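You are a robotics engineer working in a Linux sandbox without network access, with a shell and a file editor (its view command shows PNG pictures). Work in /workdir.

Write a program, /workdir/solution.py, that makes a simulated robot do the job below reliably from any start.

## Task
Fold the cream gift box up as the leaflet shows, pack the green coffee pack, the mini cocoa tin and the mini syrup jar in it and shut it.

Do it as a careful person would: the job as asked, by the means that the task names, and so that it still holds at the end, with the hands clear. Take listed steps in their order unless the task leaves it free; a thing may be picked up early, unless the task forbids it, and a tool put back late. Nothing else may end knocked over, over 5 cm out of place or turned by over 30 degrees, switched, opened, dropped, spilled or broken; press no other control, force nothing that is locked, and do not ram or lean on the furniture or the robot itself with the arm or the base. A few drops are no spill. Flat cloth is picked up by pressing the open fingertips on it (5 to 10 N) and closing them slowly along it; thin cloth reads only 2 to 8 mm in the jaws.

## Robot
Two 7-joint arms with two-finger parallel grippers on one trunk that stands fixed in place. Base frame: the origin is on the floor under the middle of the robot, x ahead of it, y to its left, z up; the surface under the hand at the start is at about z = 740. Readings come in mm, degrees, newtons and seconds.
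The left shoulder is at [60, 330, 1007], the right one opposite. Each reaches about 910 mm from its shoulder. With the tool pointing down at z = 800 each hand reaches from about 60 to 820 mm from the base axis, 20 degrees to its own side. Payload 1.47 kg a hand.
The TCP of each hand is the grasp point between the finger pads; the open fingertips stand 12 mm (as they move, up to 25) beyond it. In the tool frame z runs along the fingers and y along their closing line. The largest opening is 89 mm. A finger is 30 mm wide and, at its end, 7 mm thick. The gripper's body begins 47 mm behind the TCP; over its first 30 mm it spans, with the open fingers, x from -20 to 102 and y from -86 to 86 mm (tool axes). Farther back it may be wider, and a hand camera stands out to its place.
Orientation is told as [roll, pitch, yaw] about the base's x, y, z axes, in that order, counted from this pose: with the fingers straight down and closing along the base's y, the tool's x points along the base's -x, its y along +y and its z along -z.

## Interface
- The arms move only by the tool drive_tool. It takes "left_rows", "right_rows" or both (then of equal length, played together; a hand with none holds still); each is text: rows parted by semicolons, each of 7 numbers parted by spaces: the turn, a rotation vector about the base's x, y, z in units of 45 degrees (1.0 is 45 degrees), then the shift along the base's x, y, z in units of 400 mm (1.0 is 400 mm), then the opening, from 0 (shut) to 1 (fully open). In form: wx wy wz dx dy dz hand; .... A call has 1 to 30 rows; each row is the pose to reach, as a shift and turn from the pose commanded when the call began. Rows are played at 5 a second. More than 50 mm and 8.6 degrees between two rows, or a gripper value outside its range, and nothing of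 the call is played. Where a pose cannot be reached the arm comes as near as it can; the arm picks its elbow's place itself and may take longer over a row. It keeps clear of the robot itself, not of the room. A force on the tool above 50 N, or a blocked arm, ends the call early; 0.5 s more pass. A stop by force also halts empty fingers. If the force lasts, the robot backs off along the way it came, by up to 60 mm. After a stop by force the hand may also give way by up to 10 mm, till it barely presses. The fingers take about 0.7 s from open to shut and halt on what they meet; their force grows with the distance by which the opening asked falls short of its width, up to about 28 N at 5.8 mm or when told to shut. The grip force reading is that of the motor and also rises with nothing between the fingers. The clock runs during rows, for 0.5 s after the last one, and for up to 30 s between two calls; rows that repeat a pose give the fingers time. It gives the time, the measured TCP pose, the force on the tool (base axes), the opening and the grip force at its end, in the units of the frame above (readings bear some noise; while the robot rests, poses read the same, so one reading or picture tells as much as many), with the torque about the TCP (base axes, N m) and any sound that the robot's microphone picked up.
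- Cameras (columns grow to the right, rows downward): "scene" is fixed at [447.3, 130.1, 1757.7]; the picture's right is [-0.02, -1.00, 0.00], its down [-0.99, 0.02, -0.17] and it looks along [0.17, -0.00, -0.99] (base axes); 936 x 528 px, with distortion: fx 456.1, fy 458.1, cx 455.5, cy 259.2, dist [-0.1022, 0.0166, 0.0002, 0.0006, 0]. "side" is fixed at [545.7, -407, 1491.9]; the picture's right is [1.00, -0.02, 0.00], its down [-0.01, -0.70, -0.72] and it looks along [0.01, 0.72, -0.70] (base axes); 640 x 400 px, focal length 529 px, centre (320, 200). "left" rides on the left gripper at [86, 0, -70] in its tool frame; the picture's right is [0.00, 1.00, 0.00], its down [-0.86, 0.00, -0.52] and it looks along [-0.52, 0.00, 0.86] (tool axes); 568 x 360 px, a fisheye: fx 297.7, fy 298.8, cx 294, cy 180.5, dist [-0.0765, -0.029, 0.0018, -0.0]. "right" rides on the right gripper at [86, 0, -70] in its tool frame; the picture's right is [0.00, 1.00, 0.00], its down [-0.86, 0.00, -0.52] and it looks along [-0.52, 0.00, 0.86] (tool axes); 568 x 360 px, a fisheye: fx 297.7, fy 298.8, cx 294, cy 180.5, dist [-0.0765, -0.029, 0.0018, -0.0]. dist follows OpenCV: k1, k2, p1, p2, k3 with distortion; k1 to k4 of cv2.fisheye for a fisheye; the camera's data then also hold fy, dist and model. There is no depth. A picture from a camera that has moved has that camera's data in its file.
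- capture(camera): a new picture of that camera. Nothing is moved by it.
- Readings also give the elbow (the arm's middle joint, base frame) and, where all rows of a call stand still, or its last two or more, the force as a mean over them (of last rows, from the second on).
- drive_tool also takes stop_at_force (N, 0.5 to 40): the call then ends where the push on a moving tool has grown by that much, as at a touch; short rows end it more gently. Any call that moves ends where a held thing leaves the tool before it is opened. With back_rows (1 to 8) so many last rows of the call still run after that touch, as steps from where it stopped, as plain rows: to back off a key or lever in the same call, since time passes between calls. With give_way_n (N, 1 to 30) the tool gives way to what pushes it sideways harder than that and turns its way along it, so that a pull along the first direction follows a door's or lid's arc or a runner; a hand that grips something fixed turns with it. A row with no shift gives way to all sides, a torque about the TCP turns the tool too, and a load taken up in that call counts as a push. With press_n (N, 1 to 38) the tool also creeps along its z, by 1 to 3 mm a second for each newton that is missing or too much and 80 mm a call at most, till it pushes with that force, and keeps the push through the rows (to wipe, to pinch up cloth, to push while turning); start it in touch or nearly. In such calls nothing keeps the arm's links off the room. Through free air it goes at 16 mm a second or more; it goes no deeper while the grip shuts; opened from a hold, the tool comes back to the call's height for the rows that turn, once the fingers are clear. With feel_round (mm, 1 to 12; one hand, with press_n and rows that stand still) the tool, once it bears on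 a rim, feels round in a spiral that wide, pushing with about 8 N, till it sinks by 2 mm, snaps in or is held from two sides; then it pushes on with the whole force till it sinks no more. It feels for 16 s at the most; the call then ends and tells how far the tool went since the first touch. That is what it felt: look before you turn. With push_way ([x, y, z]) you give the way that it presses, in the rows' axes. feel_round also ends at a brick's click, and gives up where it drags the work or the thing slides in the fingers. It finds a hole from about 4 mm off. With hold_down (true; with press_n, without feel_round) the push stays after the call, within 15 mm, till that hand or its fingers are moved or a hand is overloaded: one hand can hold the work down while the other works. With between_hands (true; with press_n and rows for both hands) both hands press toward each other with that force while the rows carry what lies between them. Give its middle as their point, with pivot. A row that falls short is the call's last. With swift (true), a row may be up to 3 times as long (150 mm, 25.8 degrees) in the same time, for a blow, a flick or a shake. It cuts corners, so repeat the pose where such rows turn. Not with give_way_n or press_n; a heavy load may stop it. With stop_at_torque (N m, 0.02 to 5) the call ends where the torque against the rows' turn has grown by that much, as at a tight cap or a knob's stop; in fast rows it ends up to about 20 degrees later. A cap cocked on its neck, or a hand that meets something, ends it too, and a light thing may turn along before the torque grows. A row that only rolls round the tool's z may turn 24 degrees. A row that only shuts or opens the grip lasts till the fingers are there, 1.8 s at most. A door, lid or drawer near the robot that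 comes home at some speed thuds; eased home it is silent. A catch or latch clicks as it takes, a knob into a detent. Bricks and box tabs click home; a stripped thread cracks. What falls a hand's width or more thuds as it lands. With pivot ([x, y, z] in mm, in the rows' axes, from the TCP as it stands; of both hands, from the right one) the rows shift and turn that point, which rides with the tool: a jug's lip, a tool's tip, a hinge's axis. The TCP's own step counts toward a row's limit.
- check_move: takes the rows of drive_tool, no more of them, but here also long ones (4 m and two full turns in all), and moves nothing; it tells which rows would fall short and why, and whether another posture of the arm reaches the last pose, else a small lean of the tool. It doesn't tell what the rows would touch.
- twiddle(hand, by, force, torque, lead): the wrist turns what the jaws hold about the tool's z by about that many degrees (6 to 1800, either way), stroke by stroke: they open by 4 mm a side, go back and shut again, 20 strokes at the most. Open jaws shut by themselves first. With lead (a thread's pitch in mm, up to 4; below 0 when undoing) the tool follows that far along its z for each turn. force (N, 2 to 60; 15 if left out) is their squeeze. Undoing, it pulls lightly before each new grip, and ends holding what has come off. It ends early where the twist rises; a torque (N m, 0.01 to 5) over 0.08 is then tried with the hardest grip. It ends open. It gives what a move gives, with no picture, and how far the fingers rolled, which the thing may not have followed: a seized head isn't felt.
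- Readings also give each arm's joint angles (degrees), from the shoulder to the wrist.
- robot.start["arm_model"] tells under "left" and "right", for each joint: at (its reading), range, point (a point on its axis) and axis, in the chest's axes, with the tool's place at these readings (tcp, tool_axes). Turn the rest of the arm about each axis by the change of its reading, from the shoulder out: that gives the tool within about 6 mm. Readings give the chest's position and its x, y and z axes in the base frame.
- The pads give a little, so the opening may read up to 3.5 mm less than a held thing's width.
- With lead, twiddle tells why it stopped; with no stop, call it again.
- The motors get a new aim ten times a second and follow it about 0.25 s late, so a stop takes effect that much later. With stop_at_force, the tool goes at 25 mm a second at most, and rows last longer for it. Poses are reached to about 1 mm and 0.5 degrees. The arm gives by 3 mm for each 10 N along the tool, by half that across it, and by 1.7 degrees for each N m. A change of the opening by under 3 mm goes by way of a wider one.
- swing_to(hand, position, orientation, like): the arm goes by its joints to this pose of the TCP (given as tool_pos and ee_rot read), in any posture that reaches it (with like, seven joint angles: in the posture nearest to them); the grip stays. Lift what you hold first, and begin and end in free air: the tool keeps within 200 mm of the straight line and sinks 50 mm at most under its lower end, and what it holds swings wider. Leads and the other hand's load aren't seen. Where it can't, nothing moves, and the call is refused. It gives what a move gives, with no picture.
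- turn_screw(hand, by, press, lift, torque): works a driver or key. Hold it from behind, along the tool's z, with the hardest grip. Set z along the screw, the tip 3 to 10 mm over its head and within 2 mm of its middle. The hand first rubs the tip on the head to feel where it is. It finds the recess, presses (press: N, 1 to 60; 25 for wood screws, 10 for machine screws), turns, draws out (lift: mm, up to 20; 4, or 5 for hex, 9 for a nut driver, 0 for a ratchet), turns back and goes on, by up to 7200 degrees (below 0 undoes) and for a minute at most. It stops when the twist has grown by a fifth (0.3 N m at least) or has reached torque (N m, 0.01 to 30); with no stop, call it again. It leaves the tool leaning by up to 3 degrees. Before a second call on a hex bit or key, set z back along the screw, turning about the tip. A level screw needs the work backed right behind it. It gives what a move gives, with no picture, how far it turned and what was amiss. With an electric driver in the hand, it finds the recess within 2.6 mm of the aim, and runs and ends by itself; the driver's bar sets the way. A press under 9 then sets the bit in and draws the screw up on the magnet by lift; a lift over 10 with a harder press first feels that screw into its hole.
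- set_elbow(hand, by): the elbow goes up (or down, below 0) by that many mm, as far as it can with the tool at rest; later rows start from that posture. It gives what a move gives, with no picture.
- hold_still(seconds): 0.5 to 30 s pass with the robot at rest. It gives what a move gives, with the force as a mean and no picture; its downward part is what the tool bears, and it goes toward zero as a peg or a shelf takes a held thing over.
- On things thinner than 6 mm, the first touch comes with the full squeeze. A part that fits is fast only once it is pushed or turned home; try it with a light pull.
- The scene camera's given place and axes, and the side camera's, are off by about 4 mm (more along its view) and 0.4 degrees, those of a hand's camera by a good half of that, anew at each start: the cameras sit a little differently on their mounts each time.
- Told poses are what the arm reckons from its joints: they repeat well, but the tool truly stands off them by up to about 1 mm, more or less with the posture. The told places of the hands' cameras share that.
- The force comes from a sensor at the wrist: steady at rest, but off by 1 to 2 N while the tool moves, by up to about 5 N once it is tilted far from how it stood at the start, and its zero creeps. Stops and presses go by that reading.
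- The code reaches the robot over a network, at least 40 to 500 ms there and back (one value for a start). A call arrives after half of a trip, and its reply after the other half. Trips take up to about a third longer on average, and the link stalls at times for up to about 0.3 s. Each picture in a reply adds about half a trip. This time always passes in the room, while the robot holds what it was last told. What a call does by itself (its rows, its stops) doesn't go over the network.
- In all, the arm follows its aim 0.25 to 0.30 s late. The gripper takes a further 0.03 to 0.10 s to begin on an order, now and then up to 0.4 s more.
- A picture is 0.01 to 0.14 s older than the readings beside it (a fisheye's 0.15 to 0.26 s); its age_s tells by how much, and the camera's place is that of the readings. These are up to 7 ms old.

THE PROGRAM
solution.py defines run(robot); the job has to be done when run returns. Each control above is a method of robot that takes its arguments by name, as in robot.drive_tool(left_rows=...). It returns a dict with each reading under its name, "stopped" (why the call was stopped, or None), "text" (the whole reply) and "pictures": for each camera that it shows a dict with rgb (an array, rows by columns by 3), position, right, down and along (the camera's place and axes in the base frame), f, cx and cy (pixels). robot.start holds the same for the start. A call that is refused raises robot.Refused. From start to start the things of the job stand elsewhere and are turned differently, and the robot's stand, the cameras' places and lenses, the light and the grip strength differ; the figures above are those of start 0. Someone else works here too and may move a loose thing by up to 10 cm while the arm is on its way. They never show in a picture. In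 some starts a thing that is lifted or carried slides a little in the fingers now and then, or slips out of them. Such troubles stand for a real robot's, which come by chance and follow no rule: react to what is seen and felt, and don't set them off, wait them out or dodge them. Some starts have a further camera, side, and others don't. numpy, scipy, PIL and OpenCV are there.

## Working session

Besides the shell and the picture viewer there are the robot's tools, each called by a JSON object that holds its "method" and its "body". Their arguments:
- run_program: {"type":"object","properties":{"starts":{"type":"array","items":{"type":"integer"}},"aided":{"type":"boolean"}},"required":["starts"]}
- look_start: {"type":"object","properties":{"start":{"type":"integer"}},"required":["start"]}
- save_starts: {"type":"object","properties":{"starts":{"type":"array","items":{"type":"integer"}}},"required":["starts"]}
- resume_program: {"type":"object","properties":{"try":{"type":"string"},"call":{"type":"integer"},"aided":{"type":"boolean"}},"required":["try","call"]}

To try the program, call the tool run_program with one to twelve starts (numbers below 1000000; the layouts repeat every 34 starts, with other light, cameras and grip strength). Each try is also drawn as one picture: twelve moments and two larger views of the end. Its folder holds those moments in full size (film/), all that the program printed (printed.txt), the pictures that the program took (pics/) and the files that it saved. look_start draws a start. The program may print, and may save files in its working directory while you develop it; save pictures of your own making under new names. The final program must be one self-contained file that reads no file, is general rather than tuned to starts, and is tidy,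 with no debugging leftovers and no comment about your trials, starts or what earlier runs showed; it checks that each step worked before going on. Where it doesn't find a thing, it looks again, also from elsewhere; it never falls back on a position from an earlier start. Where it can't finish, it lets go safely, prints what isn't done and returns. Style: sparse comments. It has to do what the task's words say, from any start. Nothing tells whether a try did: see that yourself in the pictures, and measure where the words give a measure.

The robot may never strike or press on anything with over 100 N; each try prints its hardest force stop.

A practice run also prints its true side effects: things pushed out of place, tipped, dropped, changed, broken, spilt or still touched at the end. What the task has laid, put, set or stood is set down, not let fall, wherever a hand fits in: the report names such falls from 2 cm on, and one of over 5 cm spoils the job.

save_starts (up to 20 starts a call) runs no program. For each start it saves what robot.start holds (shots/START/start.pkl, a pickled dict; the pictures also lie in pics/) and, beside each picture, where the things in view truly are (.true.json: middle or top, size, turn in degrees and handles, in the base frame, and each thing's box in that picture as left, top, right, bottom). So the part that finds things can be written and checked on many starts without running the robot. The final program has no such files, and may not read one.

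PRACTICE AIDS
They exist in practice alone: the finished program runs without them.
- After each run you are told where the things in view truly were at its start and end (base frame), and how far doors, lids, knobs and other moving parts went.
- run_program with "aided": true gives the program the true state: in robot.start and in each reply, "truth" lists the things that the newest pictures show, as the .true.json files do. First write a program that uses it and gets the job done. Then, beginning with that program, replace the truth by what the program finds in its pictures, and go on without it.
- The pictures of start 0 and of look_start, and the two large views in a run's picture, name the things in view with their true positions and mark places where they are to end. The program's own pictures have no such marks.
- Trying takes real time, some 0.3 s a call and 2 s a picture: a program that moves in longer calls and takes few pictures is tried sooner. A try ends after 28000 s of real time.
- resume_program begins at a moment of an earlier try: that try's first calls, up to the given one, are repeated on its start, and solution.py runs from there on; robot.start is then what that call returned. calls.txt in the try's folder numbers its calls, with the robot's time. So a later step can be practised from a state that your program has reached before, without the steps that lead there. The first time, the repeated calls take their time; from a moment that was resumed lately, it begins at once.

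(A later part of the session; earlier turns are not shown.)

```bash
cd /workdir && cat dev/eyes.py dev/closing.py
```

```text
# The blank, in the frame of its base: x toward the lid, y to the left. Hinges lie at half the card's thickness.
CARD, HALF_DEPTH, HALF_WIDTH, HEIGHT = 2.6, 51.4, 93.2, 51.1
EAR_HINGE, LID, WING_HINGE = 90., 99.7, 82.


def mirrored(half):
    return half + [(x, -y) for x, y in half[::-1]]


def panels():
    """Name, parent, hinge point, hinge axis and outline of each panel of the flat blank."""
    top = HALF_DEPTH + HEIGHT
    yield 'base', None, (0, 0), X, mirrored([(-52, 93.2), (52, 93.2)])
    yield 'front', 'base', (-HALF_DEPTH, 0), Y, mirrored([(-91, 3), (-94, 8), (-102, 11), (-102, 91), (-51, 91)])
    yield 'back', 'base', (HALF_DEPTH, 0), -Y, mirrored([(51, 90), (top, 90)])
    yield 'lid', 'back', (top, 0), -Y, mirrored([(top, 82), (top + LID, 82)])
    yield 'tuck', 'lid', (top + LID, 0), -Y, mirrored([(202, 77), (227, 77), (237, 74.3), (244.3, 67), (247, 57)])
    for side, hand in HAND.items():
        for name, parent, hinge, outline in (
                ('front ear', 'front', EAR_HINGE, [(-54, 90), (-54, 138), (-85, 138), (-99, 114), (-100, 90)]),
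                ('back ear', 'back', EAR_HINGE, [(54, 90), (54, 138), (85, 138), (99, 114), (100, 90)]),
                ('wall', 'base', HALF_WIDTH, [(-52.5, 93), (-52.5, 144.3), (52.5, 144.3), (52.5, 93)]),
                ('rim', hand + ' wall', 144.3, [(-52, 144), (-49, 151.1), (49, 151.1), (52, 144)]),
                ('inner wall', hand + ' rim', 151.1, [(-49, 151), (-46, 201.5), (46, 201.5), (49, 151)]),
                ('wing', 'lid', WING_HINGE, [(106, 82), (110, 95), (120, 105), (150, 124), (181, 124), (196, 82)])):
            yield hand + ' ' + name, parent, (0, side * hinge), side * X, [(x, side * y) for x, y in outline]


def card_shape(angles, loose=()):
    """The faces of the box with its creases at these angles, each with whether it hangs on no loose crease."""
    placed, firm, faces = {None: WORLD}, {None: True}, []
    for name, parent, hinge, axis, outline in panels():
        hinge, turn = np.array([*hinge, CARD / 2]), rot(axis, angles.get(name, 0))
        placed[name], firm[name] = placed[parent].sub(hinge - turn @ hinge, turn), firm[parent] and name not in loose
        faces += [(placed[name].out([(x, y, z) for x, y in outline]), firm[name]) for z in (0, CARD)]
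    return faces


def prism(outline, height):
    low, high = (np.array([(x, y, z) for x, y in outline], float) for z in (0, height))
    sides = [np.array([low[k - 1], low[k], high[k], high[k - 1]]) for k in range(len(low))]
    return [(face, True) for face in [low, high] + sides]


def ring(face, step):
    """Points along the edges of a face, and the way each edge runs."""
    points, ways = [], []
    for a, b in zip(face, np.roll(face, -1, 0)):
        n = int(np.linalg.norm(b - a) / step) + 1
        points += [a + (b - a) * (k + .5) / n for k in range(n)]
        ways += [unit(b - a)] * n
    return np.array(points), np.array(ways)


def yellowness(rgb):
    """Low on the blue table and higher on everything that lies on it, in light and shade alike."""
    level = np.log(rgb + 6)
    return (level[..., 0] + level[..., 1]) / 2 - level[..., 2]


class View:
    """A picture. The mount is the camera's error: a shift (mm) and a turn (degrees) in its own axes."""

    def __init__(self, picture, mount):
        self.data, self.mount = picture, mount
        self.rgb = picture['rgb'].astype(np.float32)
        self.told = Frame(picture['position'], np.stack([picture[k] for k in ('right', 'down', 'along')], 1))

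    def pixels(self, points):
        camera = self.told.sub(self.mount[:3], Rotation.from_rotvec(np.radians(self.mount[3:])).as_matrix())
        x, y, z = np.moveaxis(camera.into(points), -1, 0)
        k = self.data.get('dist', np.zeros(5))
        off = np.hypot(x, y) + 1e-9
        if self.data.get('model') == 'fisheye':
            r = np.minimum(np.arctan2(off, z), 1.3)
            gain = r * np.polyval([*k[3::-1], 1], r * r) / off
            x, y = x * gain, y * gain
        else:
            z = np.maximum(z, off / 1.7)
            x, y, r2 = x / z, y / z, (off / z) ** 2
            gain = np.polyval([k[4], k[1], k[0], 1], r2)
            x, y = (x * gain + 2 * k[2] * x * y + k[3] * (r2 + 2 * x * x), y * gain + 2 * k[3] * x * y + k[2] * (r2 + 2 * y * y))
        f = self.data['f']
        return np.stack([f * x + self.data['cx'], self.data.get('fy', f) * y + self.data['cy']], -1)

    def read(self, pixels, image=None):
        """The values at a two-dimensional array of pixels; NaN outside the picture."""
        image = self.rgb if image is None else image
        return cv2.remap(image, pixels.astype(np.float32), None, cv2.INTER_LINEAR, borderValue=(np.nan,) * 4)

    def cover(self, faces, frame):
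        mask = np.zeros(self.rgb.shape[:2], np.uint8)
        for face, _ in faces:
            corners = np.concatenate([np.linspace(a, b, 5)[:-1] for a, b in zip(face, np.roll(face, -1, 0))])
            cv2.fillPoly(mask, [(self.pixels(frame.out(corners)) * 16).astype(np.int32)], 1, shift=4)
        return mask.astype(np.float32)

    def contour(self, faces, frame):
        """The points of the trusted faces that lie on the silhouette, their pixels and the outward normals there."""
        points, ways = (np.concatenate(k) for k in zip(*[ring(face, 6) for face, sure in faces if sure]))
        at = self.pixels(frame.out(points))
        way = self.pixels(frame.out(points + ways)) - at
        normal = way[:, ::-1] * [1, -1] / (np.linalg.norm(way, axis=1, keepdims=True) + 1e-9)
        covered = self.read(at[:, None] + normal[:, None] * np.array([-3, -1.2, 1.2, 3])[:, None], self.cover(faces, frame))
        behind, ahead = covered[:, :2].mean(1), covered[:, 2:].mean(1)
        keep = np.abs(behind - ahead) > .85
        return points[keep], at[keep], (normal * np.sign(behind - ahead)[:, None])[keep]

    def edges(self, faces, frame, reach):
        """Where the silhouette's points truly meet the table, within reach (mm); and how many were looked for."""
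        points, at, normal = self.contour(faces, frame)
        if not len(points):
            return points, at, normal, 0
        n = int(reach * self.data['f'] / np.linalg.norm(self.told.o - frame.o)) + 2
        steps = np.arange(-n - 4, n + 5)
        rgb = self.read(at[:, None] + normal[:, None] * steps[:, None])
        yellow = ndimage.uniform_filter1d(np.nan_to_num(yellowness(rgb), nan=9), 3)
        inside, outside = yellow[:, 1:-7], yellow[:, 7:-1]
        table = np.percentile(outside.min(1), 25)
        fall = np.where((outside < table + .25) & (inside < 3), np.minimum(inside - outside, .5), 0)
        linear = np.nan_to_num(rgb[..., :2].mean(-1) - np.exp(table) * rgb[..., 2])
        slope = np.maximum(linear[:, 3:-5] - linear[:, 5:-3], 0) * (fall > .22)
        best = np.argmax(fall * (1 + slope / (slope.max(1, keepdims=True) + 1)) - .1 * np.abs(steps[4:-4]) / n, 1)
        weight = slope ** 2 * (np.abs(np.arange(2 * n + 1) - best[:, None]) <= 2)
        found = weight.sum(1) > 0
        shift = weight @ steps[4:-4] / (weight.sum(1) + 1e-9)
        return points[found], (at + normal * shift[:, None])[found], normal[found], len(points)


def met(views, faces, frame):
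    """How many points of the silhouette lie on edges that only the trusted faces account for, and how many it has."""
    hits, total = 0, 1
    for view in views:
        points, at, normal, count = view.edges(faces, frame, 3)
        total += count
        if len(points):
            pixels, others = view.pixels(frame.out(points)), view.cover([face for face in faces if not face[1]], frame)
            own = view.read((pixels - 2 * normal)[None], others)[0] < .5
            hits += (own & (np.abs(((pixels - at) * normal).sum(1)) < 1.5)).sum()
    return hits, total


def fit(views, faces, frame, reach=12., calibrate=False):
    """Lays a shape's silhouette on the pictures. Gives its frame and the share of the silhouette that was met."""
    mounts = list({id(view.mount): view.mount for view in views}.values()) if calibrate else []
    doubt = np.tile([3, 3, 3, .3, .3, .3], len(mounts))
    for far in (reach, reach / 2, 3, 2):
        seen = [view.edges(faces, frame, far) for view in views]

        def misses(x):
            for mount, value in zip(mounts, x[3:].reshape(-1, 6)):
                mount[:] = value
            pose = Frame.flat(*x[:3])
            return np.concatenate([((view.pixels(pose.out(points)) - at) * normal).sum(1)
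                                   for view, (points, at, normal, _) in zip(views, seen)])

        def cost(x):
            e = misses(x) / (.5 + far / 6)
            return np.r_[np.sign(e) * np.sqrt(np.log1p(e * e)), (x[:3] - start[:3]) / 4, 2 * x[3:] / doubt]

        start = np.concatenate([frame.o[:2], [frame.yaw], *mounts])
        x = optimize.least_squares(cost, start, max_nfev=15).x
        frame, e = Frame.flat(*x[:3]), misses(x)
    return frame, (np.abs(e) < 1.5).sum() / max(sum(k[3] for k in seen), 1)


class Chart:
    """A picture redrawn on a level plane: rows run along x, columns along y."""
    CELL = 3.
    CORNER = np.array([120., -420.])
    POINTS = CORNER + CELL * np.moveaxis(np.mgrid[:380, :380], 0, -1)

    def __init__(self, view, height=0.):
        self.view = view
        self.pixels = view.pixels(np.dstack([self.POINTS, np.full(self.POINTS.shape[:2], TABLE + height)]))
        self.rgb = view.read(self.pixels, cv2.GaussianBlur(view.rgb, (0, 0), .7))
        yellow, red = yellowness(self.rgb), np.log((self.rgb[..., 0] + 6) / (self.rgb[..., 1] + 6))
        lit = np.where(self.rgb.max(-1) > 25, yellow, np.nan)[70:260, 130:330]
        table = yellow < np.nanpercentile(lit, 8) + .1
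        self.yellow, self.red = yellow - np.median(yellow[table]), red - np.median(red[table])
        self.blue = self.yellow < .14

    def edges(self):
        """The blue table's front, right and left edge."""
        blue = ndimage.binary_opening(self.blue, iterations=3)
        rows, columns = (np.flatnonzero(blue.sum(axis) > 25) for axis in (1, 0))
        return (*self.POINTS[rows[0], columns[0]] - self.CELL / 2, self.POINTS[0, columns[-1], 1])

    def within(self, front, right, left, depth):
        x, y = np.moveaxis(self.POINTS, -1, 0)
        return (x > front) & (x < front + depth) & (y > right) & (y < left)

    def cover(self, faces, frame):
        return self.view.read(self.pixels, self.view.cover(faces, frame)) > .5

    def shadow(self, faces, frame, margin=4):
        return ndimage.binary_dilation(self.cover(faces, frame), iterations=margin)

    def leaflet(self, front, right, left):
        """The middle of the leaflet's foot, with x running away from it."""
        sheet = [(np.array(mirrored([(0, 212), (65, 212)])) @ [[1, 0, 1.85], [0, 1, 0]], True)]
        allowed = self.within(front + 300, right + 150, left - 150, 300)
        return self.search(sheet, np.array([front + 440, (left + right) / 2]), range(-30, 31, 2), allowed).sub([-4, 0, 0])

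    def spot(self, item, allowed):
        """Where the most of an item's colour lies amid blue, if there is enough of it."""
        colour = ndimage.uniform_filter((item.colour(self.yellow, self.red) & allowed).astype(float), 13)
        blue = self.blue.astype(float)
        around = (ndimage.uniform_filter(blue, 37) * 37 ** 2 - ndimage.uniform_filter(blue, 25) * 25 ** 2) / (37 ** 2 - 25 ** 2)
        score = ndimage.gaussian_filter(colour, 3) * (around > .3)
        return self.POINTS[np.unravel_index(score.argmax(), score.shape)] if score.max() > item.share else None

    def tint(self, item, card):
        """Where an item's colour shows amid card, if there is enough of it. What is dark counts a little too."""
        level = np.log(self.rgb.mean(-1) + 6)
        yellow, red, level = (k - np.nanmedian(k[card]) for k in (self.yellow, self.red, level))
        colour = item.colour(yellow + .45, red + .28) & card
        return np.where(card, colour - .4 * level, 0) if colour.sum() > 20 else None

    def search(self, faces, near, yaws, allowed, image=None):
        """The frame at which a shape's silhouette best parts something from the table, or an image's high from its low."""
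        image = np.nan_to_num(np.clip(self.yellow - .25, -.2, .2) if image is None else image).astype(np.float32)
        cell, best = np.round((near - self.CORNER) / self.CELL).astype(int), (-np.inf, None)
        half = int(max(np.abs(face).max() for face, _ in faces) * 1.25 / self.CELL) + 6
        patch = np.dstack([self.POINTS[tuple(cell)] + self.CELL * np.moveaxis(np.mgrid[-half:half + 1, -half:half + 1], 0, -1),
                           np.full((2 * half + 1,) * 2, TABLE)])
        padded, pixels = np.pad(image, half), self.view.pixels(patch)
        for yaw in yaws:
            mask = np.nan_to_num(self.view.read(pixels, self.view.cover(faces, Frame.flat(*self.POINTS[tuple(cell)], yaw))))
            score = cv2.matchTemplate(padded, mask - cv2.GaussianBlur(mask, (0, 0), 4), cv2.TM_CCORR) * allowed
            if score.max() > best[0]:
                best = score.max(), Frame.flat(*self.POINTS[np.unravel_index(score.argmax(), score.shape)], yaw)
        return best[1]


class Item:
    """Something to pack: its size, its place in the box and its colour against the table's."""

    def __init__(self, name, size, slot, share, colour):
        self.name, self.size, self.slot, self.share, self.colour = name, size, slot, share, colour
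        self.round = size[0] == size[1]
        self.radius = size[0] / 2 if self.round else np.hypot(*size[:2]) / 2
        self.frame, self.packed, self.dropped, self.sightings = None, False, False, []
        corners = [(cos(a), sin(a)) for a in range(0, 360, 20)] if self.round else [(1, 1), (-1, 1), (-1, -1), (1, -1)]
        self.faces = prism(np.array(corners) * size[:2] / 2, size[2])


def goods():
    return [Item('coffee pack', (75, 42, 32), (4, -46), .3, lambda yellow, red: (yellow > .2) & (red < .2 * yellow)),
            Item('cocoa tin', (44, 44, 37), (22, 8), .07, lambda yellow, red: (red > .4) & (red > .8 * yellow)),
            Item('syrup jar', (40, 40, 40), (-15, 43), .12, lambda yellow, red: (yellow > .68) & (red < .58 * yellow))]


def lid_frame(box, opening, back=85):
    """x from the hinge along the lid, z out of its inner face."""
    return box.sub([HALF_DEPTH + HEIGHT * cos(back), 0, CARD / 2 + HEIGHT * sin(back)], rot(Y, opening - 180))


def tuck_frame(box, angle):
    return lid_frame(box, 95).sub([LID, 0, 0], rot(Y, -angle))


def bend_tuck(site):
    """Bends the tuck flap just so far that its spring will hold the lid shut."""
    set_straight(site)
    hold_side(site, 1)
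    rig, box = site.rig, site.box

    def at(angle, gap, y=-58):
        return tuck_frame(box, angle).at([24, y, 0], tool(Y, -X), gap)

    start = site.angles.get('tuck', 0)
    rig.enter('right', [at(start, 36, -150), at(start, 36), at(60, 0), at(114, 0)])
    rig.go('right', at(start, 36), step=20, touch=10)
    rig.take('right', 'tuck flap', 1.2, 5)
    rig.go('right', *[at(a, 0) for a in (15, 30, 45, 60, 75, 90, 102, 114, 100, 85, 70, 58) if a > start])
    site.shape({'tuck': 58})
    rig.release('right', 30, 95)
    rig.release('left', 24, 50)


def fold_wing(site, side):
    """Folds a wing flat onto the lid, so that it springs back to square. The other hand holds the lid by its tuck."""
    set_straight(site)
    rig, h, other = site.rig, HAND[side], HAND[-side]
    lid = lid_frame(site.box, 95)

    def at(angle):
        along, normal = cos(angle) * side * Y + sin(angle) * Z, cos(angle) * Z - sin(angle) * side * Y
        yaw = np.interp(angle, [0, 90, 170], [-15, 0, 25])
        R = tool(-side * Y - np.tan(np.radians(yaw)) * Z - .2 * X, X)
        return lid.at([58, side * WING_HINGE, 0] + 31 * along - (stand_off(R, normal) + CARD / 2) * normal, R, 0)

    sweep = [at(a) for a in (-25, *range(0, 161, 20), 170, 180)]
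    holds = [tuck_frame(site.box, 58).at([9, side * v, 0], tool(-X, -side * Y), 32) for v in (40, 0, -40)]
    rig.go(other, rig.enter(other, *[[backed(hold, 60), hold] for hold in holds]).path[1], step=25, touch=10)
    rig.take(other, 'tuck flap', 1.2, 5)
    rig.move(other, -3 * Z)
    rig.enter(h, [backed(sweep[0], 50)] + sweep)
    rig.go(h, *sweep, step=10, turn=5)
    note(rig, 'wing', h)
    rig.go(h, *sweep[-2:3:-1], step=20)
    rig.go(h, backed(rig.cmd[h], 60), step=25)
    rig.release(other, 24, 60)
    rig.park(other)
    site.look_from(site.box.out([0, 50 * side, 0]), [-X, rot(Z, -35) @ -X], 280)
    site.confirm(h + ' wing', 92, 45)


def lid_path(box, camera, start, back):
    """Poses that take the corner of lid and tuck, swing it down, lead the tuck in and press the lid shut."""
    def slant(opening):
        return np.clip(40, 65 - opening, 97 - opening)

    def at(opening, x, z, gap, finger):
        R = tool([-cos(slant(opening)), 0, sin(slant(opening))], camera)
        lid = lid_frame(box, opening, np.interp(start - opening, [8, 25], [back, 92]))
        return lid.at([x, 10, z], R, gap, tip(gap, 0, finger * np.sign(R[2, 1]) * gap / 2))

    def corner(opening, bend, wide=0.):
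        gap = (27 * sin(bend) + CARD) / cos(slant(opening)) + wide
        return at(opening, LID + 27 * cos(bend) + CARD / 2, 27 * sin(bend), gap, 1)

    take = [backed(corner(start, 56, 16), 55), corner(start, 56, 16), corner(start, 75, 10), corner(start - 2, 90, 4)]
    swing = [corner(opening, np.interp(opening, [45, 80], [120, 100])) for opening in (85, 75, 65, 55, 45) if opening < start - 5]
    lead = [corner(36, 122), corner(29, 122), corner(23, 118), corner(19, 108)]
    return take + swing + lead + [at(opening, LID - 26, -CARD / 2, 60, -1) for opening in (17, 8, -1)]


def backstop(box, back, yaw):
    """The way of the shut left hand to the back wall."""
    R = rot(Z, yaw) @ leaning(1, X, 60, -15)
    stop = box.at([HALF_DEPTH + 33 * cos(back) + 1.6 + stand_off(R, -X), 22, 33], R, 0)
    return [shifted(stop, box.R @ by) for by in ([25, 50, 50], [12, 0, 0], [0, 0, 0])]


def gauge_lid(site):
    """Finds the lid's angle from the whole outline of the box, seen from its right side."""
    site.rig.park('right')
    site.shape({'back': 91, 'lid': 88})
    sides = [site.box.R @ rot(Z, angle) @ -Y for angle in (0, -35, 35)]
    view, _ = site.look_from(site.box.out([0, -110, 0]), sides, 230)
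    site.locate()
    options = [{'lid': lid, 'tuck': 92 if lid > 62 else 56} for lid in range(88, -1, -4)]
    shares = [np.divide(*met([view], card_shape({**site.angles, **option}), site.box)) for option in options]
    site.shape(options[np.argmax(shares - .007 * np.arange(len(options)))])
    note(site.rig, 'lid angle %d %s' % (site.angles['lid'], np.array(shares[:8]) * 100))
    return site.angles['lid']


def shut_lid(site):
    """The right hand takes the corner of lid and tuck between its fingers; the left one backs the box."""
    set_straight(site, HANDS)
    rig, box, back = site.rig, site.box, site.angles['back']
    start = 180 - back - site.angles.get('lid', 0)
    paths = [lid_path(box, camera, start, back) for camera in (-Y, Y)]
    if start < 27:
        paths = [[backed(path[-3], 50)] + path[-3:] for path in paths]
    plan = rig.enter('right', *paths)
    way = rig.enter('left', *[backstop(box, back, yaw) for yaw in (-25, -10, 0)], beside=plan).path
    rig.go('left', *way[1:], step=20)
    rest = rig.force('right')[2]
    rig.go('right', *plan.path[:-6], step=9, turn=4)
    for pose in plan.path[-6:]:
        rig.go('right', pose, step=6, turn=4)
        note(rig, 'lid', 'right')
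        if rig.force('right')[2] - rest > 12:
            break
    rig.grip('right', 66)
    rig.go('right', backed(rig.cmd['right'], 60), step=12)
    rig.go('left', *way[1::-1], step=20)
    if gauge_lid(site) < 82:
        raise Trouble('the lid did not stay shut')
```

```bash
cd /workdir && cat dev/folding.py; cat tmp/mock.py; cat rs.sh mk.sh mon.sh
```

```text
def stand_off(R, normal):
    """How far the shut fingers stand out from their tip's middle along a direction."""
    return max(normal @ R @ p for x in (-1, 1) for y in (-1, 1) for p in ([15 * x, 6 * y, 0], [8 * x, 13 * y, -10]))


def hold_front(site, h):
    """Sees to it that this hand holds the front wall upright, and gives its pose."""
    rig = site.rig
    if not rig.holder('front wall'):
        bring_home(site)
    if rig.holder('front wall') != h:
        box, side = site.box, SIDE[h]
        astride = front_grip(box, 60 * side, side, 24, lean=7)
        rig.enter(h, [backed(astride, 70), astride], later=[tipped(box, astride, 32), leaned(box, astride, 58), astride])
        rig.go(h, astride, step=25, touch=15)
        rig.take(h, 'front wall', 1.2, 5)
        rig.release(OTHER[h], 24, 90)
    return rig.cmd[h]


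def raise_back(site):
    """Creases the back wall's hinge by tipping the base up, then bends that wall well past upright."""
    grip = hold_front(site, 'right')
    rig, box = site.rig, site.box

    def push(angle, r, below=0):
        return box.at([HALF_DEPTH + r * cos(angle), 40, r * sin(angle) - below], rot(X, -35) @ tool(-Z, X), 0, tip(0, -15))

    def pushes(*steps):
        return [push(*step) for step in steps]

    pin = pin_path(box, 73, 50, rot(Y, 22) @ rot(X, -28) @ tool(-Z, X))
    rig.perform('left', ('left', pin, 25, lambda: rig.press('left', 30)),
                ('right', [tipped(box, grip, a) for a in (*range(10, 91, 10), 80, 70, 60, 50, 40)], 18, lambda: note(rig, 'tipped', 'right')),
                ('left', [pin[-1], shifted(pin[-1], 6 * Z)], 8),
                ('left', [backed(pin[-1], 65), push(50, 240)], 40),
                ('right', [tipped(box, grip, a) for a in (30, 20, 10, 0)], 18),
                ('left', pushes((38, 220), (35, 208, 20), *[(a, 196, 22) for a in (40, 50, 60, 70)]), 20),
                ('right', [leaned(box, grip, 70)], 20),
                ('left', pushes((80, 196, 22), (90, 196, 30)), 20),
                ('right', [leaned(box, grip, 45)], 20),
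                ('left', pushes((98, 150), (105, 115), (115, 110)), 20),
                ('left', pushes((125, 110), (135, 110), (143, 110), (148, 110)), 8, lambda: note(rig, 'pushed', 'left')),
                ('left', pushes((130, 110), (115, 110), (100, 110), (85, 110), (80, 150), (75, 196), (75, 230)), 20),
                ('right', [grip], 20))
    site.loose.add('lid')
    site.confirm('back', 68, 52)
    shift = home_of(site).o - box.o
    if np.linalg.norm(shift) > 25:
        rig.park('left')
        rig.move('right', shift, step=15)
        site.place(Frame(box.o + shift, box.R))


def ear_sweep(box, side, end, wall_angle):
    """The shut fingertips push an ear of the front (end -1) or back (end 1) wall round its hinge."""
    hinge = np.array([end * HALF_DEPTH, side * EAR_HINGE, CARD / 2])
    up = np.array([end * cos(wall_angle), 0, sin(wall_angle)])
    inward = np.array([-end * sin(wall_angle), 0, cos(wall_angle)])
    path = []
    for a in (*range(-20, 141, 20), 155):
        along, normal = cos(a) * side * Y + sin(a) * inward, cos(a) * inward - sin(a) * side * Y
        toward = np.interp(a, [60, 140], [0, 20]) * (end > 0)
        R = leaning(side, rot(Z, .7 * side * toward) @ (-side * Y), 45, toward)
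        u, v, w = hinge + 20 * up + 30 * along - (stand_off(R, normal) + CARD / 2) * normal
        path.append(box.at([u, v, max(w, lowest(R, 0) + 4)], R, 0))
    return path


def fold_side(site, side):
    """Turns both ears of one side in, then tips the base to get under the side wall and raises that."""
    h, other = HAND[side], HAND[-side]
    grip = hold_front(site, other)
    site.locate()
    rig, box = site.rig, site.box

    def at(u, v, w, lean=45, point=None):
        return box.at([u, side * v, w], leaning(side, -side * Y, lean), 0, point)

    def under(v, w, lean=45):
        return at(-22, v, w, lean, tip(0, 15))

    rear, front = ear_sweep(box, side, 1, site.angles['back']), ear_sweep(box, side, -1, 90)
    rise = [under(HALF_WIDTH + r * cos(a), r * sin(a), lean)
            for a, r, lean in ((22, 97, 45), (34, 96, 45), (47, 96, 42), (60, 97, 36), (74, 97, 30), (88, 97, 25))]
    rig.perform(h, (h, [at(95, 175, 65), *rear], 14, lambda: note(rig, 'rear', h)),
                (h, [*rear[-2:3:-1], at(0, 160, 40), at(-75, 160, 40)], 25),
                (h, front, 14, lambda: note(rig, 'front', h)),
                (h, [*front[-2:3:-1], at(-25, 170, 45), under(220, 55), under(218, 26)], 25),
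                (other, [tipped(box, grip, 16), tipped(box, grip, 32)], 18),
                (h, [under(190, 26)], 15),
                (other, [leaned(box, grip, 58)], 10),
                (h, rise, 14, lambda: note(rig, 'risen', h)),
                (h, [*rise[-2:1:-1], under(185, 70, 40), under(185, 110, 35)], 25),
                (other, [grip], 20))
    site.shape({h + ' front ear': 83, h + ' back ear': 76})
    site.confirm(h + ' wall', 36, 18)


def draw_down(site, h, floor, rest, forward=0.):
    """Moves a pinch down, free of sideways load, until the fingertips are this low or the push is high."""
    rig, R = site.rig, site.box.R
    for _ in range(14):
        f = R.T @ (rig.force(h) - rest)
        if rig.point(h, tip(0))[2] < TABLE + floor or f[2] > 41:
            break
        rig.move(h, R @ [f[0] / 5 - forward, np.clip(f[1] / 2, -2, 2), -5 if f[2] < 22 else -2.5], step=3)
    rig.bear(h, 5, rest)


def take_ears(site):
    """The right hand pinches both ears of its side and draws the back one down, which sets its wall upright."""
    hold_front(site, 'left')
    rig = site.rig

    def at(u, w, gap, v=EAR_HINGE):
        return site.box.at([u, -v, w], leaning(-1, -X, 0, 9), gap)

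    for attempt in range(3):
        site.locate()
        rig.enter('right', [at(7, 80, 30, 96), at(7, 26, 30), at(0, 0, 0)])
        rig.go('right', at(7, 27, 30, 96), step=20, touch=15)
        rest = rig.force('right')
        rig.go('right', at(7, 27, 10), step=4)
        rig.take('right', 'pair of ears', 1.5, 6.5)
        draw_down(site, 'right', max(8, 28 - .75 * (90 - site.angles['back'])), rest, 1)
        note(rig, 'ears', 'right')
        front, ears = (site.box.into(rig.point(h, tip(0))) for h in HANDS)
        site.place(site.box.sub([front[0] + HALF_DEPTH, ears[1] + EAR_HINGE, 0]))
        if site.gauge('back', 86) > 80:
            rig.release('left', 24, 90)
            return site.confirm('front', 90, 80)
        rig.release('right', 30, 70)
        site.gauge('back', 68)
        site.gauge('left wall', 30)
    raise Trouble('the back wall could not be drawn upright')


def roll_over(site, side):
    """Stands a side wall up, rolls its inner wall over the ears and presses the tabs into their slots."""
    rig, box, h = site.rig, site.box, HAND[side]

    def at(v, w, gap, lean=0, point=None, u=-4, yaw=0):
        return box.at([u, side * v, w], leaning(side, rot(Z, side * yaw) @ -X, lean, 8), gap, point)

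    def heel(v, w, lean, yaw):
        return at(v, w, 0, lean, tip(0, 15 * sin(yaw), -side * 14 * cos(yaw)) - 10 * Z, -12, yaw)

    def inner(v, w, lean, gap, u=-12, yaw=0):
        return at(v, w, gap, lean, tip(gap, 0, -side * (gap / 2 + 3)), u, yaw)

    def approach(yaw):
        if h + ' rim' in site.angles:
            return [heel(150, 28, 20, yaw), heel(125, 45, 15, .6 * yaw), inner(100, 62, 8, 20), inner(80, 60, 0, 36)]
        rise = [heel(HALF_WIDTH + r * cos(a), r * sin(a), lean, yaw * min(1, 1.4 - a / 100)) for a, r, lean in
                ((14, 130, 20), (18, 102, 24), (30, 98, 30), (45, 96, 34), (60, 96, 32), (75, 96, 28), (88, 96, 25))]
        return rise + [inner(90 - r * sin(a) + 5 * cos(a), 54 + r * cos(a), lean, gap, yaw=yaw * max(60 - a, 0) / 140)
                       for a, r, lean, gap in ((20, 38, 20, 10), (40, 35, 15, 20), (60, 31, 10, 28), (80, 28, 5, 36))]

    down = [inner(63, 54, 0, 36), *[inner(63, w, 0, 36, -4) for w in (42, 30, 18)]]
    clicks = rig.clicks
    for attempt in range(3):
        path = rig.enter(h, *[approach(yaw) + down for yaw in (70, 0, 90)], later=[at(89, 100, 0)]).path
        rig.go(h, *path[:-8], step=14)
        rig.go(h, *path[-8:], step=8)
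        note(rig, 'down', h)
        site.shape({h + ' ' + part: angle for part, angle in LOCKED.items()})
        rest = rig.force(h)
        rig.go(h, *[at(EAR_HINGE - .25 * (gap - 10), 18, gap) for gap in (28, 28, 20, 20, 14, 14, 10, 10)], step=4)
        if rig.grip(h, 6.3) < 11.5:
            note(rig, 'squeezed', h)
            draw_down(site, h, 13, rest)
        note(rig, 'drawn', h)
        rig.grip(h, 16)
        rig.go(h, at(89, 16, 30), at(89, 66, 30), step=15)
        rig.grip(h, 0)
        note(rig, 'let go', h)
        rest = rig.force(h)
        rig.go(h, at(89, 60, 0), step=10)
        if rig.feel(h, -Z, 3, 8, 2):
            rig.bear(h, 20 if rig.clicks > clicks else 28, rest)
        note(rig, 'rim at %.1f' % (rig.point(h, tip(0))[2] - TABLE), h)
        rig.go(h, at(89, 64, 0), at(89, 100, 0), step=15)
        if rig.clicks > clicks:
            return site.locked.add(h)
    raise Trouble('the tabs of the %s wall did not click home' % h)


def side_grip(box, side, gap=0.):
    return box.at([-12, side * EAR_HINGE, 38], leaning(side, -X, 0, 16), gap)


def hold_side(site, side, later=()):
    rig, h = site.rig, HAND[side]
    astride = side_grip(site.box, side, 28)
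    rig.enter(h, [backed(astride, 50), astride, *later])
    rig.go(h, astride, step=25, touch=15)
    rig.take(h, 'side wall', 8, 11.5)
    rig.move(h, -3 * Z)


def set_straight(site, free=()):
    """Finds the box. If it has been moved from its place, a hand slides it back by a side wall."""
    rig, home = site.rig, site.home
    site.locate(free)
    turn = wrap(home.yaw - site.box.yaw)
    if site.angles.get('lid', 0) > 15 or np.linalg.norm(site.box.o - home.o) < 25 and abs(turn) < 8:
        return
    rig.park(*HANDS)
    site.locate(HANDS)
    frames = [site.box] + route(site, home, turn)[0]
    slides = {side: [shifted(side_grip(frame, side), -2 * Z) for frame in frames] for side in HAND}
    side = max(HAND, key=lambda side: rig.choose(HAND[side], [[backed(slides[side][0], 50)] + slides[side]]).score)
    hold_side(site, side, slides[side])
    rig.go(HAND[side], *slides[side], step=12, turn=4)
    site.place(home)
    rig.release(HAND[side], 24, 60)
    rig.park(HAND[side])
    site.locate(HANDS)


def lock_left(site):
    if 'left' not in site.locked:
        take_ears(site)
        roll_over(site, 1)


def lock_right(site):
    rig = site.rig
    if 'right' not in site.locked:
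        site.locate()
        hold_side(site, 1)
        if rig.holder('pair of ears'):
            rig.release('right', 30, 90)
        site.loose.discard('front')
        site.shape({'front': 84, 'back': 85})
        site.locate()
        roll_over(site, -1)
        rig.release('left', 28, 70)
    site.home = Frame.flat(*site.box.o[:2], 0)
    rig.park('right')
import sys,pickle,time,io,traceback; sys.path.insert(0,'/workdir/tmp')
from sim import *
import importlib.util,shutil,tempfile
_f=tempfile.mktemp('.py'); open(_f,'w').write(''.join(open('/workdir/dev/%s.py'%k).read() for k in 'core eyes site opening folding packing closing main'.split()))
_s=importlib.util.spec_from_file_location('S',_f); S=importlib.util.module_from_spec(_s); _s.loader.exec_module(S); np.set_printoptions(precision=1,suppress=True,linewidth=200)
L=pickle.load(open('/workdir/tmp/layouts.pkl','rb'))
THR=int(os.environ.get('THR',5))
def mock(i,verbose=False,until=None):
    l=L[i]; start=pickle.load(open(f'/workdir/shots/{i}/start.pkl','rb')); out=[]; cur=['']; worst={}
    def note(rig,tag,h=None):
        if tag.startswith('=='): cur[0]=tag[3:]
        if tag.startswith('plan'):
            v=int(tag.split()[3]); worst[cur[0]]=min(worst.get(cur[0],99),v)
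        if verbose and (not until or until==cur[0]): print(tag,h or '','t%.0f'%rig.robot.t)
    S.note=note; S.print=lambda *a: out.append(' '.join(map(str,a))) if not verbose else print(*a)
    def survey(s):
        s.edges=l['edges']; s.rig.wall=l['edges'][2]; s.rig.park('right'); s.rig.leaflet=Frame.flat(*l['leaflet']); s.box=Frame.flat(*l['box'])
        sides=[-X,-Y,X,Y]
        for _ in range(2):
            v,k=s.look_from(s.box.out([50,0,0]),sides); sides=[sides[k-2],sides[k-1],sides[k-3]] if len(sides)==4 else sides
        s.shape({})
        for it,p in zip(s.items,l['items']): it.frame=Frame.flat(p[0],p[1],p[2]+90)
    T=S.Site
    T.survey=survey; T.look=lambda s,c:None; T.locate=lambda s,free=():0.; T.spot_items=lambda s,v:None; T.spot=lambda s,i,v:True; T.gauge=lambda s,n,a:(s.shape({n:a}),a)[1]
    def feel(s,h,way,force,far,step): s.move(h,way*(22 if far==32 else 3)); return force
    def take(s,h,what,a,b): s.grip(h,0); s.held[h]=what,-1
    S.Rig.feel=feel; S.Rig.take=take; S.Rig.press=lambda *a:None; S.Rig.bear=lambda s,*a:setattr(s,'clicks',s.clicks+1); S.met=lambda *a:(1,1)
    def lrun(s,rig,h,push): rig.go(h,s.low(20,8),s.low(-7),s.low(5),*s.swap(5),*s.arc(5)); return True
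    S.Lift.run=lrun
    if not hasattr(S,'_sd'): S._sd=S.set_down
    def sd(site,put,width):
        h=site.rig.held['left'][0]; S._sd(site,put,width); it=[k for k in site.items if k.name==h][0]
        if np.linalg.norm((put[0]-site.box.o)[:2])>130:
            p=put[0]+put[1]@tip(put[2]); a=np.degrees(np.arctan2(-put[1][1,0],-put[1][0,0])); it.frame=Frame.flat(p[0],p[1],a+(90 if width>60 else 0)); out.append('relay '+h)
    S.set_down=sd
    if not hasattr(S,'_ch'): S._ch=S.Rig.choose
    def choose(s,h,paths,*a,**k):
        p=S._ch(s,h,paths,*a,**k)
        if verbose and p.least<THR and (not until or until==cur[0]): print('LOW',h,p.least,p.number,len(paths)); explain(s,h,p.path+list(k.get('later',[])))
        return p
    S.Rig.choose=choose
    m=Mock(start); site=S.Site(S.Rig(m)); t0=time.time()
    for name,step in S.steps_for(site):
        note(site.rig,'== '+name)
        try: step()
        except S.Trouble as e:
            out.append('FAIL %s: %s'%(name,e))
            if 'seat' in name and 'did not' in str(e): out.pop(); continue
            break
        if name==until: break
    return site,'%2d home %s t%.0f cpu%.0f low %s %s'%(i,site.box.o[:2].round(),m.t,time.time()-t0,{k:v for k,v in worst.items() if v<12},out)
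if __name__=='__main__':
    if sys.argv[1]=='v': print(mock(int(sys.argv[2]),True,*sys.argv[3:])[1])
    else:
        import multiprocessing as mp
        def f(i): return mock(i)[1]
        with mp.Pool(2) as p:
            for r in p.imap(f,range(34) if sys.argv[1]=='all' else map(int,sys.argv[1:])): print(r,flush=True)
#!/bin/bash
# ./rs.sh RUNDIR CALL ['last step' | -]   ('-': body of test(site,rig) from stdin)
cd /workdir; ./mk.sh base
echo "STATE='$(base64 -w0 runs/$1/state_$2.pkl)'" >> solution.py
if [ "$3" = - ]; then cat > tmp/run.txt; cat tmp/run.txt >> solution.py; cat >> solution.py <<'Q'
def run(robot):
    site,_=load_state(robot,STATE); test(site,site.rig)
Q
else [ -n "$3" ] && echo "LAST='$3'" >> solution.py
cat >> solution.py <<'Q'
def run(robot):
    global FIRST
    site,FIRST=load_state(robot,STATE)
    try: work(site)
    except Done: pass
Q
fi; python3 -m py_compile solution.py
#!/bin/bash
# dev build: ./mk.sh ['last step'] ; ./rs.sh for resumes
cd /workdir; cat dev/core.py dev/eyes.py dev/site.py dev/opening.py dev/folding.py dev/packing.py dev/closing.py dev/main.py dev/shim.py > solution.py
[ "$1" = base ] && exit
[ -n "$1" ] && echo "LAST='$1'" >> solution.py
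cat >> solution.py <<'Q'
def run(robot):
    try: work(Site(Rig(Spy(robot))))
    except Done: pass
Q
python3 -m py_compile solution.py
#!/bin/bash
# ./mon.sh RUNDIR name... : montage of pics/NAME.png into tmp/a.png
cd /workdir/runs/$1; shift; python3 - "$@" <<'P'
import cv2,sys,numpy as np,os
ims=[]
for n in sys.argv[1:]:
    f=[k for k in (n+'.png','pics/'+n+'.png','film/'+n+'.png') if os.path.exists(k)]
    if not f: continue
    i=cv2.imread(f[0])
    if i.shape[0]==360: i=i[::-1,::-1]
    if i.shape[0]==528: i=i[100:400,230:710]
    i=cv2.resize(i,(512,320)).copy(); cv2.putText(i,n,(5,20),0,.7,(0,255,255),2); ims.append(i)
c=2 if len(ims)<=4 else 3
while len(ims)%c: ims.append(ims[0]*0)
cv2.imwrite('/workdir/tmp/a.png',np.vstack([np.hstack(ims[k:k+c]) for k in range(0,len(ims),c)]))
P
```

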